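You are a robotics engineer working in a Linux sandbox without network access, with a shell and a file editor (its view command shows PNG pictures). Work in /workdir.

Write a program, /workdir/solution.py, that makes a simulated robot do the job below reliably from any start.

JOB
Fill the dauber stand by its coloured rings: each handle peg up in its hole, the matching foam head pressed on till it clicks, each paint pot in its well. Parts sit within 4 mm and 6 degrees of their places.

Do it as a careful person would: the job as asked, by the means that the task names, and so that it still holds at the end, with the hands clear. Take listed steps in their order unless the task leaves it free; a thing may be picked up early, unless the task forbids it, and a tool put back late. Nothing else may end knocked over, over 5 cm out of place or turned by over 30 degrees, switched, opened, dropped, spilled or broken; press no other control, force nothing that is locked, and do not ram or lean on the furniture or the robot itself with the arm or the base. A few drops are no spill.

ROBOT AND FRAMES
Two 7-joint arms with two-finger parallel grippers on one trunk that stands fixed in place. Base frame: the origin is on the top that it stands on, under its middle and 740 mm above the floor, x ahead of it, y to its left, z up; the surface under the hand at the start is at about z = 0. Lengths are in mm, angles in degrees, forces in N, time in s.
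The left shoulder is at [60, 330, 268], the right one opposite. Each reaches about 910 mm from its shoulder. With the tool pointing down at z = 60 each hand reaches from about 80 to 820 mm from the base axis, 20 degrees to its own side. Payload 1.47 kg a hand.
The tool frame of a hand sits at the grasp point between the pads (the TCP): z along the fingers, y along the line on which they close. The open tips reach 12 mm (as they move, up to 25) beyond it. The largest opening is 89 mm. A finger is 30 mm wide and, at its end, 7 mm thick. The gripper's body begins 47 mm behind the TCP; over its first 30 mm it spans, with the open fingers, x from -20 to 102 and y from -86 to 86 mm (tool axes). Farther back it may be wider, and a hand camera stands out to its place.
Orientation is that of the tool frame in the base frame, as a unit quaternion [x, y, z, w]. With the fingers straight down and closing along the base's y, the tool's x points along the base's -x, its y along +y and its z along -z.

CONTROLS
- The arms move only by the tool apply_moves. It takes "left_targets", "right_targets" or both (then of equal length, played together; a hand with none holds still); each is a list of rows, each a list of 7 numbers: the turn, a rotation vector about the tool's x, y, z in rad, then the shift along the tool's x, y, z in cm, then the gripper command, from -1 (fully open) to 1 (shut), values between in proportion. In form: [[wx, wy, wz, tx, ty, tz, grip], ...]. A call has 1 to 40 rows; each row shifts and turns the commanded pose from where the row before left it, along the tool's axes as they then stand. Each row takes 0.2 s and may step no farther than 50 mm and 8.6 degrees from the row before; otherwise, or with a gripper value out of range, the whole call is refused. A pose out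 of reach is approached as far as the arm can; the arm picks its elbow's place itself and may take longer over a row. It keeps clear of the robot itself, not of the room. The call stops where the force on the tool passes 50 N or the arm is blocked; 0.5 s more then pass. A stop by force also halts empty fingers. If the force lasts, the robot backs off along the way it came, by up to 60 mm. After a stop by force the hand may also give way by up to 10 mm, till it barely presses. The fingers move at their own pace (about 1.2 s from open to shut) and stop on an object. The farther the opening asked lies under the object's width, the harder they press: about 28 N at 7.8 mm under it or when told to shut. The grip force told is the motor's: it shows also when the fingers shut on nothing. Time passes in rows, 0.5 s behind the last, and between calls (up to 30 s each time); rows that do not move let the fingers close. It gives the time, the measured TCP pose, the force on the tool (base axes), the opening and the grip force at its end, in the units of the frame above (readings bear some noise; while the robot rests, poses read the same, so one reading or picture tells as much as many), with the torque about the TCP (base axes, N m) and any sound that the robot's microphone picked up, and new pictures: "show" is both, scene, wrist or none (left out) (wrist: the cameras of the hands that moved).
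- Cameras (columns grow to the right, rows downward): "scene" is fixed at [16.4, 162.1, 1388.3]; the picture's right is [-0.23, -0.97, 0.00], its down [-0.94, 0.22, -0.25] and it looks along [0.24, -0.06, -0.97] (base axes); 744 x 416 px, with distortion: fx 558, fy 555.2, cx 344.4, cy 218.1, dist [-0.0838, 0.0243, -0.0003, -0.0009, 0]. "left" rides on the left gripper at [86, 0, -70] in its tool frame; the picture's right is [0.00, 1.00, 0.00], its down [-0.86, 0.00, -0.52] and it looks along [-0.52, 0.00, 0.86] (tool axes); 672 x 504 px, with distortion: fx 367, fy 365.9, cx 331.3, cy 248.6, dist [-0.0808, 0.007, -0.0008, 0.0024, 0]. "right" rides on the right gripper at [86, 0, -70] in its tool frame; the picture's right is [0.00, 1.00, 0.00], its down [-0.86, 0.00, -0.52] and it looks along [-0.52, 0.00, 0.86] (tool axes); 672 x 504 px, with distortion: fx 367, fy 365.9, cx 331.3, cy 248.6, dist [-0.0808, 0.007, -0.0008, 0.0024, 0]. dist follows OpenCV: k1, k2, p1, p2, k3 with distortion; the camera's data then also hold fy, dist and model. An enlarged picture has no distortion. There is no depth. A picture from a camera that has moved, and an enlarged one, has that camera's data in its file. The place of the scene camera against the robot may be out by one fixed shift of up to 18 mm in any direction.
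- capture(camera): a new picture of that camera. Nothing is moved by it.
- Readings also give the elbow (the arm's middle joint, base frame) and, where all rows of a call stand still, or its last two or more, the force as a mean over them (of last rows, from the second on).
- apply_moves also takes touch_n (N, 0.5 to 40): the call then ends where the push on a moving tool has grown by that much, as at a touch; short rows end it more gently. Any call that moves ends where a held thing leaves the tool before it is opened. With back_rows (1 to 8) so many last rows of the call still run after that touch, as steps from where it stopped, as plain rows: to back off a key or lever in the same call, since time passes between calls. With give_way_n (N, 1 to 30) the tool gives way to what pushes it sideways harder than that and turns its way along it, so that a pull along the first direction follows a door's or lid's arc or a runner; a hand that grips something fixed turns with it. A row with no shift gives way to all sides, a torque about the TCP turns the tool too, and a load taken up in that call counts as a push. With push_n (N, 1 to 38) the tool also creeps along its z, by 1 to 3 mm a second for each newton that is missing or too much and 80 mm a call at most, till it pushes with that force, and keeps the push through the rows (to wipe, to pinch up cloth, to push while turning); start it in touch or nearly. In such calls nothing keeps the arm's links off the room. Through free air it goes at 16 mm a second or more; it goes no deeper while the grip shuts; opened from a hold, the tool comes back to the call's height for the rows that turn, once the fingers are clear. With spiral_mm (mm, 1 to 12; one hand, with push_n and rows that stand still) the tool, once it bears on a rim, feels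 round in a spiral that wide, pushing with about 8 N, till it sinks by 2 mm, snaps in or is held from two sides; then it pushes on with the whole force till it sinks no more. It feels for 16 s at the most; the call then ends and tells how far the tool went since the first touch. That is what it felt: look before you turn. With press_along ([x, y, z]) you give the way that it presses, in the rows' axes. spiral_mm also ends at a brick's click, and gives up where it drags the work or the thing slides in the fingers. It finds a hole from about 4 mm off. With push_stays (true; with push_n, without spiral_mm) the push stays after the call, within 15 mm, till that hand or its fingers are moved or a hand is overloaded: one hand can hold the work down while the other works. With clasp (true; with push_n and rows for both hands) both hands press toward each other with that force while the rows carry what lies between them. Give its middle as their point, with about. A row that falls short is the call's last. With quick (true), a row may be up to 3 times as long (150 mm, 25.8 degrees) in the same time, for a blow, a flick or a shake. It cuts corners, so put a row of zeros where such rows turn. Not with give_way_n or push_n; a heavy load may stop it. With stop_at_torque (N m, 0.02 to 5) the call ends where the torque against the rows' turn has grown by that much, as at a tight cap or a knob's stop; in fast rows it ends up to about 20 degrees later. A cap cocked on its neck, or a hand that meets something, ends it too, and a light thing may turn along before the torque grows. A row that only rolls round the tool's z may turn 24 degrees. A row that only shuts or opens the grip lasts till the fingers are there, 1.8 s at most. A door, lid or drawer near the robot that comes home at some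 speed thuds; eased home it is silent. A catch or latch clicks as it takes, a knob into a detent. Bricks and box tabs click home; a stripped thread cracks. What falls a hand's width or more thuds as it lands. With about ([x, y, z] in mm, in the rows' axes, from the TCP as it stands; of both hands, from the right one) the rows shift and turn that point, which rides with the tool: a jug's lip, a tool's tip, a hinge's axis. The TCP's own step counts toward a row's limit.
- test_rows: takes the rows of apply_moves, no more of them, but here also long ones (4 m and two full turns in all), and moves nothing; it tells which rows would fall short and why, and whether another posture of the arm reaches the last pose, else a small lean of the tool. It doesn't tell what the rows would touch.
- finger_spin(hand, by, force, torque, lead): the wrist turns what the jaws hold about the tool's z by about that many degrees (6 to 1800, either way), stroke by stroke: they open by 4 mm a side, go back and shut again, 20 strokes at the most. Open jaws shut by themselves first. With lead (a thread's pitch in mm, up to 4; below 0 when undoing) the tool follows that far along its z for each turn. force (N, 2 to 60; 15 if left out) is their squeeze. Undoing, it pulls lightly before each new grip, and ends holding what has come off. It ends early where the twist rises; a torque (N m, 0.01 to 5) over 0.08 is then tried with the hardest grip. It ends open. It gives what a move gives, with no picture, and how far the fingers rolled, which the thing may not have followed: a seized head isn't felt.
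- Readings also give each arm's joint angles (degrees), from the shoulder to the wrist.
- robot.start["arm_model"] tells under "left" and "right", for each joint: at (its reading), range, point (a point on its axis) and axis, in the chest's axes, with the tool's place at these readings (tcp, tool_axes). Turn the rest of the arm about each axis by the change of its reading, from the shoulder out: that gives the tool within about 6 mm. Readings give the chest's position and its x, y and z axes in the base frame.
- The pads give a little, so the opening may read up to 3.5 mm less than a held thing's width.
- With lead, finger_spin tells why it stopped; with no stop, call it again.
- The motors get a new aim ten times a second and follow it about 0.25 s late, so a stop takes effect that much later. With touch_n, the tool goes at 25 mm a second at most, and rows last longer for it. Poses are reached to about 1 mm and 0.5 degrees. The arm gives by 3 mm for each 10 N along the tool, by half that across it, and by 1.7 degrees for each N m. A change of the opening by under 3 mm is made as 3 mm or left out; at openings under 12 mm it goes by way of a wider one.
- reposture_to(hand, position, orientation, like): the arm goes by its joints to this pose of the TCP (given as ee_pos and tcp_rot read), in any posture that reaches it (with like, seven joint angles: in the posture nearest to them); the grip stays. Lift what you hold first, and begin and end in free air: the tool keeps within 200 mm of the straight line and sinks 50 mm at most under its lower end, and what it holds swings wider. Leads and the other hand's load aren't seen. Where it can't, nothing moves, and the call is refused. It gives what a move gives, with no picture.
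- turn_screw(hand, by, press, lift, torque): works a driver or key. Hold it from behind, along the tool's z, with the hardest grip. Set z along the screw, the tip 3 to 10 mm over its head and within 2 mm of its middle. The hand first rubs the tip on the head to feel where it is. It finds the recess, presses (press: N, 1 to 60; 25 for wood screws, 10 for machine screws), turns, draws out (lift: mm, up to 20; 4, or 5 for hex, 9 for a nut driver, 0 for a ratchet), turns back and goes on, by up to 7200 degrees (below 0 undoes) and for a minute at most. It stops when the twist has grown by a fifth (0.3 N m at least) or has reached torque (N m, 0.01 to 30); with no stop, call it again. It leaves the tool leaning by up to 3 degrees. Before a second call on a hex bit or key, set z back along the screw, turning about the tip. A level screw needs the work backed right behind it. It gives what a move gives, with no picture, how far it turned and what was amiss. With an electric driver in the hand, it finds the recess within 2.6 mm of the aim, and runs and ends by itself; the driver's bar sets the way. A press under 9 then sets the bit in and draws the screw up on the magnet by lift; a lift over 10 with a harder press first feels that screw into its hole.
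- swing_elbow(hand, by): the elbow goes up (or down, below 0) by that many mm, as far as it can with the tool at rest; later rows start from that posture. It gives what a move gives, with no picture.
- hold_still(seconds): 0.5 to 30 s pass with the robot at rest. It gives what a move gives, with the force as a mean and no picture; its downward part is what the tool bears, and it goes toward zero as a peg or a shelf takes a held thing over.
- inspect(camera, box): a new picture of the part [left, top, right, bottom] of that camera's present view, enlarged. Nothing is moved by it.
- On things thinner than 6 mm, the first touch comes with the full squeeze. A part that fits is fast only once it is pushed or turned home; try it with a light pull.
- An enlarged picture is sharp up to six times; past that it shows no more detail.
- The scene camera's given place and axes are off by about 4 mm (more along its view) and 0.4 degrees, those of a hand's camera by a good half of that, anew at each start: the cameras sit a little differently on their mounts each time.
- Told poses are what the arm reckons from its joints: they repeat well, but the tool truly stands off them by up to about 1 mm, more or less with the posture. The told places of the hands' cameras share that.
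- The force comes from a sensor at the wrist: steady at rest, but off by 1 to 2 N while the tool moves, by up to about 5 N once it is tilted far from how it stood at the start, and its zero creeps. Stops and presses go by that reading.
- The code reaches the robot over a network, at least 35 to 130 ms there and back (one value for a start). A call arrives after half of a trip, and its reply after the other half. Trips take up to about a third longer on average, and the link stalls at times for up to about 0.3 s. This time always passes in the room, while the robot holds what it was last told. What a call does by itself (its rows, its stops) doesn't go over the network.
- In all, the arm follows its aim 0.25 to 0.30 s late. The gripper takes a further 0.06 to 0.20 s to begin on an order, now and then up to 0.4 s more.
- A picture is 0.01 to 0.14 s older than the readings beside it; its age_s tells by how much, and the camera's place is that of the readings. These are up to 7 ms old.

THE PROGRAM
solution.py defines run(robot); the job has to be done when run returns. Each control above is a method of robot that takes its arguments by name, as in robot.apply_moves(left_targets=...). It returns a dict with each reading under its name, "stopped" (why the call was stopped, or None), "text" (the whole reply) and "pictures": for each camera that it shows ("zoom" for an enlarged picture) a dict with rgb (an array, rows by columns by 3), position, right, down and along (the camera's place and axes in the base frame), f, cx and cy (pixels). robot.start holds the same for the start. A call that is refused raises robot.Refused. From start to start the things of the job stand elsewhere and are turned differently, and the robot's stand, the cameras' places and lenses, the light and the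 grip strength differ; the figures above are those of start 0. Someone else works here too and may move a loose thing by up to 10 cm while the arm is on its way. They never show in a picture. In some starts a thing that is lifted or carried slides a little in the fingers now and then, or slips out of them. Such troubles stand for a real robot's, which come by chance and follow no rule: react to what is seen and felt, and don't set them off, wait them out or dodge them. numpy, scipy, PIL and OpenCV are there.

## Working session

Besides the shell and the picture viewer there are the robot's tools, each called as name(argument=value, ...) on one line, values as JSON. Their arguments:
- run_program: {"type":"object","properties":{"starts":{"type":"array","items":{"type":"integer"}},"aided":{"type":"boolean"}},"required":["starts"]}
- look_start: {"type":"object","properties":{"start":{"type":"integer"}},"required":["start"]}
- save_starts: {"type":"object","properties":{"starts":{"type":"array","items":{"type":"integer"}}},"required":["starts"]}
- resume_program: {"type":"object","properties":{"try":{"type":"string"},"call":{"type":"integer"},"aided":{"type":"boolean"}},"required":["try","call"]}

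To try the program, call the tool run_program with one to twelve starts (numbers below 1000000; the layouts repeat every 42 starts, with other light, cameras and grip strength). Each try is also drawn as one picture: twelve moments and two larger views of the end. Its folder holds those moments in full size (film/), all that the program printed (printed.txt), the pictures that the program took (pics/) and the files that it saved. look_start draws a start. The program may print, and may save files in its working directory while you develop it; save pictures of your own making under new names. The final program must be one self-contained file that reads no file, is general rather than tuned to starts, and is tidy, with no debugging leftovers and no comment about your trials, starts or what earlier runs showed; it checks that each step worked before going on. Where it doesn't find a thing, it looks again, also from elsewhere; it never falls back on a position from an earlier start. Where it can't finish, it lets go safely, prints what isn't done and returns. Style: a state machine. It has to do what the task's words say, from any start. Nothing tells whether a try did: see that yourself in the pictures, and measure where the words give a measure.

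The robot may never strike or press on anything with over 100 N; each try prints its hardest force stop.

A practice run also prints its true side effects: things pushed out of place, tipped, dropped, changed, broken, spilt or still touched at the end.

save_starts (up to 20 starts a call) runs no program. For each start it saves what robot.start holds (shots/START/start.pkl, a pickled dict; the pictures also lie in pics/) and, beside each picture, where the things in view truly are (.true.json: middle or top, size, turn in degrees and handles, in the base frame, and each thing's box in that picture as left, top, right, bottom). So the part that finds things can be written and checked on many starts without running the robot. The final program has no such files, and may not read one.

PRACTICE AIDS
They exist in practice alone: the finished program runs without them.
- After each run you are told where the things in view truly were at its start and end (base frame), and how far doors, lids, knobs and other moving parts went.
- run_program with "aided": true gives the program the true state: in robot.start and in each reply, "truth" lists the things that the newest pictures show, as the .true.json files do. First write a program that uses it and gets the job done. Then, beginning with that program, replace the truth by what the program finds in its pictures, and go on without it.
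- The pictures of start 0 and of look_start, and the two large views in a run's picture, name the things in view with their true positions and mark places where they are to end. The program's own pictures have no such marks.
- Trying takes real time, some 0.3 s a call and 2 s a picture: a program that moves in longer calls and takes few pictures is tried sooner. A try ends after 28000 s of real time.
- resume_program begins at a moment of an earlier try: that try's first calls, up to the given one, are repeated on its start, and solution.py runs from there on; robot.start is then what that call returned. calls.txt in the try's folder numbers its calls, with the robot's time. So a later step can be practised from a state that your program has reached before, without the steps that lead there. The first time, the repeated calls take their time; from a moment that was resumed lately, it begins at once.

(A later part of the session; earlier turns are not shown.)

```bash
cd /workdir && ls && wc -l src/* && cat build.sh && cat src/p0_head.py src/p1_sight.py
```

```text
__pycache__
build.sh
dev
pics
runs
shots
solution.py
src
src_old1
src_old2
src_old3
start0
survey.py
   143 src/p0_head.py
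   353 src/p1_sight.py
   253 src/p2_room.py
   433 src/p3_eyes.py
   296 src/p4_rig.py
   118 src/p5_plan.py
   417 src/p6_job.py
  2013 total
#!/bin/sh
cd /workdir; if [ "$1" = final ]; then cat src/p*.py > solution.py; else cat src/p*.py dev/trace.py > solution.py; fi; python -m py_compile solution.py; python -m pyflakes solution.py 2>/dev/null | head
"""Fill the dauber stand: handles into their holes, foam heads onto the pegs, pots into their wells.

The job is a state machine (class Job).  It rests on three layers:
  Eyes   finds the stand and the parts by fitting their outlines to the hand cameras' pictures,
  Room   tells how far a hand or an arm stays from everything around it,
  Rig    plans and drives the two arms.
Lengths are in mm, angles in degrees unless a name says otherwise, forces in N; all in the base frame.
"""
import math
from collections import Counter, defaultdict, namedtuple
from dataclasses import dataclass
from enum import Enum, auto
from itertools import islice, product

import cv2
import numpy as np
from scipy.optimize import least_squares, linear_sum_assignment
from scipy.spatial.transform import Rotation

HANDS = ("left", "right")
COLOURS = ("white", "pink", "purple", "red", "green")
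KINDS = ("handle", "head", "pot")

# The board and the stand.  The stand's x runs from its wells to its holes, its y along the rows.
BOARD_TOP, BOARD_HALF = 9.0, np.array([175.0, 410.0])
STAND_HALF, STAND_STEP = np.array([52.0, 160.0]), 2.0
SLOT_Y = np.array([-128.0, -64.0, 0.0, 64.0, 128.0])
HOLE_X, HOLE_TOP, HOLE_FLOOR, HOLE_RING = 29.0, 49.0, 17.0, 17.0
WELL_X, WELL_TOP, WELL_FLOOR, WELL_RING = -26.0, 27.0, 15.0, 24.0
SOCKET_RADIUS, SOCKET_TOP = 16.0, 33.0
RINGS = ((HOLE_X, HOLE_TOP, HOLE_RING), (WELL_X, WELL_TOP, WELL_RING))
COLLAR_TOP = 86.0                   # above a handle's foot; the head comes to sit on it

FULL_OPENING = 89.0
UP = np.array([0.0, 0.0, 1.0])
POINTING_DOWN = np.diag([-1.0, 1.0, -1.0])

Pose = namedtuple("Pose", "p R")


# ---------------------------------------------------------------------------------------- geometry

def unit(v):
    v = np.asarray(v, float)
    return v / np.maximum(np.linalg.norm(v, axis=-1, keepdims=True), 1e-12)


def select(table, keep):
    """Some rows of a named tuple of arrays."""
    return type(table)(*(column[keep] for column in table))


def turn(rotvec):
    return Rotation.from_rotvec(rotvec).as_matrix()


def rotvec_of(matrix):
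    return Rotation.from_matrix(matrix).as_rotvec()


def about_z(degrees):
    return turn(np.multiply.outer(np.radians(degrees), UP))


def wrapped(degrees):
    return (degrees + 180.0) % 360.0 - 180.0


def angle_between(a, b):
    return math.degrees(math.acos(np.clip(np.dot(unit(a), unit(b)), -1.0, 1.0)))


def frame_around(axis):
    """A rotation whose z column is the axis and whose y column is level."""
    return about_z(math.degrees(math.atan2(axis[1], axis[0]))) @ turn([0.0, math.radians(angle_between(axis, UP)), 0.0])


def righting(axis):
    """The least rotation that sets an axis upright."""
    return turn(unit(np.cross(axis, UP)) * math.radians(angle_between(axis, UP)))


def placed(pose, points):
    return points @ pose.R.T + pose.p


def joined(outer, inner):
    """A pose that is given in the frame of another, in the base frame."""
    return Pose(placed(outer, inner.p), outer.R @ inner.R)


def relative(outer, pose):
    return Pose((pose.p - outer.p) @ outer.R, outer.R.T @ pose.R)


def circle(count):
    angles = (np.arange(count) + 0.5) * 2 * math.pi / count
    return np.column_stack([np.cos(angles), np.sin(angles), np.zeros(count)])


def level_grid(xs, ys, z):
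    return np.stack(np.meshgrid(xs, ys, [z], indexing="ij"), axis=-1)[:, :, 0]


def tool_axes(yaw, lean=0.0):
    """Fingers down, closing level.  At yaw 0 the camera is on the robot's side; a lean above 0 lowers it."""
    return about_z(yaw) @ turn([0.0, -math.radians(lean), 0.0]) @ POINTING_DOWN


def yaw_of(R):
    return math.degrees(math.atan2(-R[0, 1], R[1, 1]))


def between(a, b, steps, laps=0):
    """Poses along the straight way from a to b (without a); laps adds whole turns about the vertical."""
    swing = wrapped(yaw_of(b.R) - yaw_of(a.R)) + 360.0 * laps
    rest = rotvec_of(a.R.T @ about_z(-swing) @ b.R)
    share = np.arange(1, steps + 1) / steps
    return Pose(a.p + np.outer(share, b.p - a.p), about_z(share * swing) @ a.R @ turn(np.outer(share, rest)))


def steps_between(a, b, step_mm, step_degrees, laps=0):
    swing = wrapped(yaw_of(b.R) - yaw_of(a.R)) + 360.0 * laps
    rest = math.degrees(np.linalg.norm(rotvec_of(a.R.T @ about_z(-swing) @ b.R)))
    return max(1, math.ceil(np.linalg.norm(b.p - a.p) / step_mm), math.ceil((abs(swing) + rest) / step_degrees))


@dataclass
class Place:
    """Where a flat-standing thing is: its middle on the table and its turn."""
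    xy: np.ndarray
    yaw: float

    @property
    def pose(self):
        return Pose(np.append(self.xy, 0.0), about_z(self.yaw))

    def to_base(self, local):
        return np.asarray(local, float) @ about_z(self.yaw).T + np.append(self.xy, 0.0)

    def to_local(self, points):
        return (np.asarray(points, float) - np.append(self.xy, 0.0)) @ about_z(self.yaw)


# ---------------------------------------------------------------------------------------- pictures and shapes

MATERIALS = COLOURS + ("black", "wood", "brown", "any", "painted")
WHITE, PINK, PURPLE, RED, GREEN, BLACK, WOOD, BROWN, ANY, PAINTED = range(len(MATERIALS))
OWN, BACKGROUND = -1, -2            # in a profile: the part's own colour; beside an outline: whatever lies behind

# Profiles from the foot up: (height, radius, material of the band that starts there).
PROFILES = {
    "pot": [(0, 0, OWN), (0.01, 15.8, OWN), (1.2, 16.9, OWN), (12, 17.1, WHITE), (30.3, 17, ANY), (33.1, 16.9, BLACK),
            (44.3, 16.9, BLACK), (45, 16, BLACK), (45.01, 11.6, OWN), (45.02, 0, OWN)],
    "head": [(0.02, 0, ANY), (0.01, 4, WHITE), (0, 16.6, WHITE), (12, 16.6, WHITE), (12.01, 15, OWN), (15.9, 19.7, OWN),
             (21, 20.3, OWN), (30.1, 20.3, OWN), (34.4, 18.2, OWN), (39.1, 14.5, OWN), (41.9, 9.3, OWN), (42.5, 0, OWN)],
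    "handle": [(0, 0, OWN), (0.01, 5.9, OWN), (80, 5.9, WOOD), (80.01, 10, WOOD), (86, 10, WOOD), (86.01, 4, WOOD),
               (96, 3.8, WOOD), (96.01, 0, WOOD)],
}
PROFILES["handle in socket"] = [(0, 0, BROWN), (0.01, 15.8, BROWN), (23.8, 15.9, BROWN), (23.81, 5.9, OWN),
                                *PROFILES["handle"][2:]]

Edges = namedtuple("Edges", "points across inner outer")    # `across` points from the inner side to the outer
Outline = namedtuple("Outline", "edges patches materials")  # patches are spots well inside, of these materials


def ramp(x, zero, one):
    return np.clip((x - zero) / (one - zero), 0.0, 1.0)


class Solid:
    """A solid of revolution about its z axis, made of conical bands."""
    SPACING = 2.6

    def __init__(self, profile, colour):
        self.heights, self.radii, materials = np.array(profile, float).T
        self.materials = np.append(np.where(materials == OWN, colour, materials)[:-1].astype(int), BACKGROUND)
        self.slopes = np.diff(self.radii) / np.diff(self.heights)
        self.length, self.radius = self.heights.max(), self.radii.max()
        self.middle = self.length / 2 * UP
        rims = [(circle(int(2 * math.pi * r / self.SPACING)), h, r) for h, r in zip(self.heights, self.radii) if r > 1]
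        self.rim_points = np.vstack([ring * r + h * UP for ring, h, r in rims])
        self.rim_tangents = np.vstack([np.cross(UP, ring) for ring, _, _ in rims])
        counts = np.ceil(np.hypot(np.diff(self.heights), np.diff(self.radii)) / self.SPACING).astype(int)
        counts[np.abs(self.slopes) > 20] = 0
        self.side_bands = np.repeat(np.arange(len(counts)), counts)
        self.side_heights = np.concatenate([h + (np.arange(n) + 0.5) / max(n, 1) * rise
                                            for h, rise, n in zip(self.heights, np.diff(self.heights), counts)])

    def radius_at(self, height):
        """The radius that each band's cone has at a height."""
        return self.radii[:-1] + self.slopes * (height - self.heights[:-1])

    def rest_height(self, axis):
        """How high the middle lies above the floor when the solid rests with its axis so."""
        return np.max(self.radii * math.hypot(axis[0], axis[1]) - (self.heights - self.middle[2]) * axis[2])

    def cast(self, eye, targets):
        """The material that the eye sees toward each target, and how far behind the target it lies."""
        rays = unit(targets - eye)
        rho, lift = self.radius_at(eye[2]), rays[:, 2:] * self.slopes
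        a = 1.0 - rays[:, 2:] ** 2 - lift ** 2
        b = rays[:, :2] @ eye[:2, None] - lift * rho
        with np.errstate(invalid="ignore", divide="ignore"):
            root = np.sqrt(b * b - a * (eye[:2] @ eye[:2] - rho ** 2))
            depths = np.stack([(-b - root) / a, (-b + root) / a])
            heights = eye[2] + depths * rays[:, 2:]
            on_band = (heights - self.heights[:-1]) * (heights - self.heights[1:]) <= 0
        depths = np.where(on_band, depths, 1e6).min(axis=0)
        nearest = depths.min(axis=1)
        bands = np.where(nearest < 1e6, depths.argmin(axis=1), -1)
        return self.materials[bands], nearest - np.linalg.norm(targets - eye, axis=1)

    def outline(self, eye, margin):
        """The edges that an eye sees, with the materials that lie a margin to either side of them."""
        bands, heights = self.side_bands, self.side_heights
        cosine = self.radius_at(eye[2])[bands] / max(math.hypot(eye[0], eye[1]), 1e-6)
        bands, heights, cosine = (np.tile(x[np.abs(cosine) < 1], 2) for x in (bands, heights, cosine))
        angles = math.atan2(eye[1], eye[0]) + np.arccos(cosine) * np.repeat([1, -1], len(bands) // 2)
        radial = np.column_stack([np.cos(angles), np.sin(angles), np.zeros(len(angles))])
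        radii = self.radii[bands] + self.slopes[bands] * (heights - self.heights[bands])
        points = np.vstack([self.rim_points, radial * radii[:, None] + heights[:, None] * UP])
        tangents = np.vstack([self.rim_tangents, radial * self.slopes[bands, None] + UP])
        across = unit(np.cross(tangents, points - eye))
        (one, one_depth), (two, two_depth) = (self.cast(eye, points + side * across) for side in (-0.02, 0.02))
        keep = (one != two) & (np.minimum(one_depth, two_depth) > -2.5)
        points, across = points[keep], across[keep] * np.where(one[keep] == BACKGROUND, -1.0, 1.0)[:, None]
        inner, outer = (self.cast(eye, points + side * across)[0] for side in (-margin, margin))
        edges = select(Edges(points, across, inner, outer), (inner != outer) & (inner != BACKGROUND))
        spine = np.outer(np.clip(edges.points[::2, 2], self.radius, self.length - self.radius), UP)
        patches = 0.45 * edges.points[::2] + 0.55 * spine
        materials = self.cast(eye, patches)[0]
        return Outline(edges, patches[materials >= 0], materials[materials >= 0])

    @staticmethod
    def along(edges, sight):
        return np.cross(edges.across, sight)


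class Flat:
    """Edges that lie level and look the same from everywhere."""

    def __init__(self, points, across, inner, outer, inset):
        inner, outer = (np.broadcast_to(material, len(points)) for material in (inner, outer))
        self.whole = Outline(Edges(points, across, inner, outer), (points - inset * across)[::3], inner[::3])
        self.middle = points.mean(axis=0)

    def outline(self, eye, margin):
        return self.whole

    @staticmethod
    def along(edges, sight):
        return np.cross(edges.across, UP)


def ring_shape(colours):
    """The outer edges of the stand's coloured rings, in the stand's frame."""
    rings = [(circle(int(1.6 * rim)), rim, np.array([x, y, z]), colour)
             for y, colour in zip(SLOT_Y, colours) for x, z, rim in RINGS]
    return Flat(np.vstack([centre + rim * ring for ring, rim, centre, _ in rings]), np.vstack([r[0] for r in rings]),
                np.concatenate([[colour] * len(ring) for ring, _, _, colour in rings]), WOOD, 2.6)


def board_shape():
    """The edges of the board's top, in the board's frame."""
    points, across = [], []
    for axis in (0, 1):
        for side in (-1.0, 1.0):
            for position in np.arange(15.0 - BOARD_HALF[1 - axis], BOARD_HALF[1 - axis], 20.0):
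                points.append([*np.roll([side * BOARD_HALF[axis], position], axis), BOARD_TOP])
                across.append([*np.roll([side, 0.0], axis), 0.0])
    return Flat(np.array(points), np.array(across), WOOD, ANY, 8.0)


def paint_and_wood(red, blue):
    """Log colour ratios, split into the share that light from the wood leaves as it is and the share that it adds to."""
    return 0.87 * red + 0.49 * blue, 0.49 * red - 0.87 * blue


class Camera:
    """What is known of a hand's camera: where it sits on the tool and how it renders white."""
    TILT = 31.0

    def __init__(self):
        self.told_mount = Pose(np.array([86.0, 0.0, -70.0]), turn([0.0, -math.radians(self.TILT), 0.0]) @ about_z(90.0))
        self.mount = self.told_mount
        self.cast = np.array([0.06, -0.10])


class Picture:
    """A hand camera's picture, with the tool's pose and what each pixel's colour looks like."""
    SIDE = 2.5                      # pixels from an edge at which the colours beside it are read

    def __init__(self, data, camera, tcp, opening):
        self.camera = camera
        self.tool = Pose(tcp, np.column_stack([data["right"], data["down"], data["along"]]) @ camera.told_mount.R.T)
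        self.focal, self.centre = np.array([data["f"], data["fy"]]), np.array([data["cx"], data["cy"]])
        self.distortion = np.array(data["dist"], float)
        self.rgb = cv2.GaussianBlur(data["rgb"].astype(np.float32), (0, 0), 0.7)
        self.size = np.array(self.rgb.shape[1::-1])
        self.free = np.zeros(self.rgb.shape[:2], bool)
        self.free[4:-4, 4:-4] = True
        self.cover_fingers(opening)
        self.classify()

    # -- geometry

    @property
    def pose(self):
        mount = self.camera.mount
        return Pose(placed(self.tool, mount.p), self.tool.R @ mount.R)

    def project(self, points):
        pose = self.pose
        local = (points - pose.p) @ pose.R
        x, y = np.moveaxis(np.clip(local[..., :2] / np.maximum(local[..., 2:], 1.0), -1.6, 1.6), -1, 0)
        k1, k2, p1, p2, _ = self.distortion
        r2 = x * x + y * y
        gain = 1.0 + r2 * (k1 + k2 * r2)
        return np.stack([x * gain + 2 * p1 * x * y + p2 * (r2 + 2 * x * x),
                         y * gain + 2 * p2 * x * y + p1 * (r2 + 2 * y * y)], axis=-1) * self.focal + self.centre

    def at_height(self, pixels, z):
        """The points at a height that some pixels show."""
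        plain = (np.asarray(pixels, float).reshape(-1, 1, 2) - self.centre) / self.focal
        plain = cv2.undistortPoints(plain, np.eye(3), self.distortion)[:, 0]
        pose = self.pose
        rays = np.column_stack([plain, np.ones(len(plain))]) @ pose.R.T
        return pose.p + rays * ((z - pose.p[2]) / np.minimum(rays[:, 2], -0.05))[:, None]

    def mm_per_pixel(self, point):
        return np.linalg.norm(point - self.pose.p) / self.focal[0]

    def cover(self, points):
        """Leave out the pixels behind a convex body."""
        hull, mask = cv2.convexHull(self.project(points).astype(np.int32)), np.zeros(self.free.shape, np.uint8)
        cv2.fillConvexPoly(mask, hull, 1)
        self.free &= cv2.polylines(mask, [hull], True, 1, 9) == 0

    def cover_fingers(self, opening):
        tip, half = fingertip(opening), opening / 2
        for side in (-1, 1):
            for sections in (((0, 1, 7), (-13, 1, 11), (-38, 1, 16)),
                             ((-28, 6, 15), (-38, 5, 24), (-50, 5, 28), (-62, 12, 40))):
                corners = [(x, side * (half + y), tip + z) for z, *ys in sections for y in ys for x in (-15, 15)]
                self.cover(placed(self.tool, np.array(corners)))

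    def lookup(self, table, pixels, *more):
        columns, rows = np.moveaxis(np.clip(np.rint(pixels), 0, self.size - 1).astype(int), -1, 0)
        return table[(rows, columns, *more)]

    # -- colour

    def classify(self):
        logs = np.log(self.rgb + 4.0)
        self.cast = self.camera.cast
        self.chroma = logs[..., ::2] - logs[..., 1:2] - self.cast.astype(np.float32)
        light = logs.mean(axis=2)
        light -= np.percentile(light[self.free], 65)
        red, blue = self.chroma[..., 0], self.chroma[..., 1]
        paint, woodiness = paint_and_wood(red, blue)
        woodiness += 0.17 * np.minimum(light, 0.0)
        hue = np.degrees(np.arctan2(blue + 0.12, red - 0.05))

        def hues(low, high):
            return ramp(hue, low - 4.0, low + 4.0) * ramp(hue, high + 4.0, high - 4.0)

        plain, dull = ramp(np.abs(paint), 0.25, 0.13), ramp(np.abs(paint), 0.42, 0.27)
        self.likeness = np.stack([
            plain * ramp(woodiness, 0.22, 0.12) * ramp(light, -1.1, -0.7),
            ramp(paint, 0.17, 0.3) * hues(19.0, 47.0),
            ramp(paint, 0.12, 0.25) * hues(47.0, 110.0),
            ramp(paint, 0.2, 0.35) * hues(-30.0, 21.0),
            ramp(paint, -0.12, -0.25),
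            dull * ramp(light, -0.35, -0.6),
            plain * ramp(woodiness, 0.08, 0.16),
            dull * ramp(light, -0.2, -0.45) * ramp(woodiness, -0.15, -0.03),
            np.ones_like(light)], axis=2).astype(np.float32)

    def looks_like(self, material, pixels):
        return self.lookup(self.likeness, pixels, np.minimum(material, ANY))

    def colours_at(self, pixels):
        flat = pixels.reshape(len(pixels), -1, 2).astype(np.float32)
        return cv2.remap(self.rgb, flat, None, cv2.INTER_LINEAR,
                         borderMode=cv2.BORDER_REPLICATE).reshape(*pixels.shape[:-1], 3)

    def side_agreement(self, pixels, normals, inner, outer):
        """How well the colours on both sides of some edge pixels suit the materials expected there."""
        inside, outside = pixels - self.SIDE * normals, pixels + self.SIDE * normals
        stands_out = np.where((inner > WHITE) & (inner < BLACK), 1.0, 0.0)
        beyond = np.where(outer == BACKGROUND, 1.0 - stands_out * self.looks_like(inner, outside),
                          self.looks_like(outer, outside))
        return (0.1 + 0.9 * self.looks_like(inner, inside)) * (0.2 + 0.8 * beyond)


def contrast(one, two):
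    """From 0 for two like colours to 1 for a plain edge."""
    step = np.linalg.norm(one - two, axis=-1) / (np.linalg.norm(one + two, axis=-1) / 2 + 30.0)
    return step ** 2 / (step ** 2 + 0.05 ** 2)


class Sighting:
    """A shape at a pose, as one picture would show it; `hidden` tells which points other things cover."""

    def __init__(self, picture, shape, pose, hidden=None):
        self.picture, self.pose = picture, pose
        scale = picture.mm_per_pixel(placed(pose, shape.middle))
        eye = np.linalg.solve(pose.R, picture.pose.p - pose.p)
        edges, patches, materials = shape.outline(eye, Picture.SIDE * scale)
        points = placed(pose, np.vstack([edges.points, patches]))
        pixels = picture.project(points)
        seen = picture.lookup(picture.free, pixels)
        if hidden is not None and seen.any():
            seen[seen] = ~hidden(points[seen], picture.pose.p)
        on_edges, on_patches = seen[:len(edges.points)], seen[len(edges.points):]
        self.share = on_edges.mean() if len(on_edges) else 0.0
        self.edges, self.pixels = select(edges, on_edges), pixels[:len(on_edges)][on_edges]
        self.patches, self.materials = pixels[len(on_edges):][on_patches], materials[on_patches]
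        along = shape.along(self.edges, unit(self.edges.points - eye))
        ahead = picture.project(placed(pose, self.edges.points + 0.1 * along)) - self.pixels
        aside = picture.project(placed(pose, self.edges.points + 0.1 * self.edges.across)) - self.pixels
        self.normals = unit(ahead[:, ::-1] * [1.0, -1.0])
        self.normals *= np.sign((self.normals * aside).sum(axis=1))[:, None]
        self.found = self.quality = None

    def is_usable(self):
        return len(self.pixels) >= 12 and len(self.patches) >= 3

    def patch_agreement(self, shifts):
        return self.picture.looks_like(self.materials, self.patches + shifts[:, None]).mean(axis=1)

    def slide(self, reach, step):
        """The shift within some pixels at which the outline suits the picture best, and its score there."""
        line = np.arange(-(reach // step), reach // step + 1) * step
        shifts = np.stack(np.meshgrid(line, line), axis=-1).reshape(-1, 2)
        every = slice(None, None, max(1, len(self.pixels) // 50))
        edges, normals, pixels = select(self.edges, every), self.normals[every], self.pixels[every] + shifts[:, None]
        sides = (self.picture.lookup(self.picture.rgb, pixels + side * normals) for side in (-0.8 * step, 0.8 * step))
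        fitting = contrast(*sides) * self.picture.side_agreement(pixels, normals, edges.inner, edges.outer)
        scores = fitting.mean(axis=1) * np.sqrt(self.patch_agreement(shifts))
        return shifts[scores.argmax()], scores.max()

    def match(self, reach):
        """Find each edge in the picture, within some pixels across it."""
        offsets = np.arange(-reach - 1.5, reach + 1.6, 0.5)
        pixels = self.pixels[:, None] + offsets[:, None] * self.normals[:, None]
        along = self.normals[:, None, ::-1] * [1.0, -1.0]
        colours = sum(self.picture.colours_at(pixels + side * along) for side in (-1.2, 0.0, 1.2)) / 3
        slope = np.linalg.norm(colours[:, 4:] - colours[:, :-4], axis=2)
        before, here, after = slope[:, :-2], slope[:, 1:-1], slope[:, 2:]
        quality = contrast(colours[:, 5:-1], colours[:, 1:-5]) * (here >= before) * (here > after)
        quality *= self.picture.side_agreement(pixels[:, 3:-3], self.normals[:, None],
                                               self.edges.inner[:, None], self.edges.outer[:, None])
        rank = quality * np.sqrt(np.sqrt(here)) / (1.0 + (offsets[3:-3] / reach) ** 2)
        best = np.arange(len(rank)), rank.argmax(axis=1)
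        bend = np.minimum(before[best] + after[best] - 2 * here[best], -1e-6)
        offset = offsets[3:-3][best[1]] + np.clip(0.25 * (before[best] - after[best]) / bend, -0.25, 0.25)
        self.found, self.quality = self.pixels + offset[:, None] * self.normals, quality[best]
        return self

    def misses(self, pose):
        """Pixels by which the edges of the shape at a pose miss those found."""
        return ((self.picture.project(placed(pose, self.edges.points)) - self.found) * self.normals).sum(axis=1)

    def score(self):
        """From 0 to 1: how much of the outline the picture bears out."""
        if not self.is_usable():
            return 0.0
        closeness = np.exp(-0.5 * (self.match(2.5).misses(self.pose) / 1.3) ** 2)
        return float((self.quality * closeness).mean() * np.sqrt(self.patch_agreement(np.zeros((1, 2)))[0]))


def fit(shape, pictures, pose_of, start, prior, reaches, hidden=None):
    """The parameters at which a shape's edges lie best on those in the pictures.

    pose_of maps parameters to a pose; prior maps them to misses in units of their spread.
    """
    x = np.array(start, float)
    for reach in reaches:
        pose = pose_of(x)
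        sightings = [Sighting(picture, shape, pose, hidden) for picture in pictures]
        sightings = [sighting.match(reach) for sighting in sightings if sighting.is_usable()]
        if not sightings:
            break
        weights = np.sqrt(np.concatenate([sighting.quality for sighting in sightings]))
        tolerance = max(0.6, reach / 4)

        def residuals(x):
            pose = pose_of(x)
            misses = np.concatenate([sighting.misses(pose) for sighting in sightings])
            softened = np.sign(misses) * tolerance * np.sqrt(np.log1p((misses / tolerance) ** 2))
            return np.concatenate([weights * softened, prior(x)])

        x = least_squares(residuals, x, method="lm", xtol=1e-3, ftol=1e-3, max_nfev=12 * (len(x) + 1)).x
    return x
```

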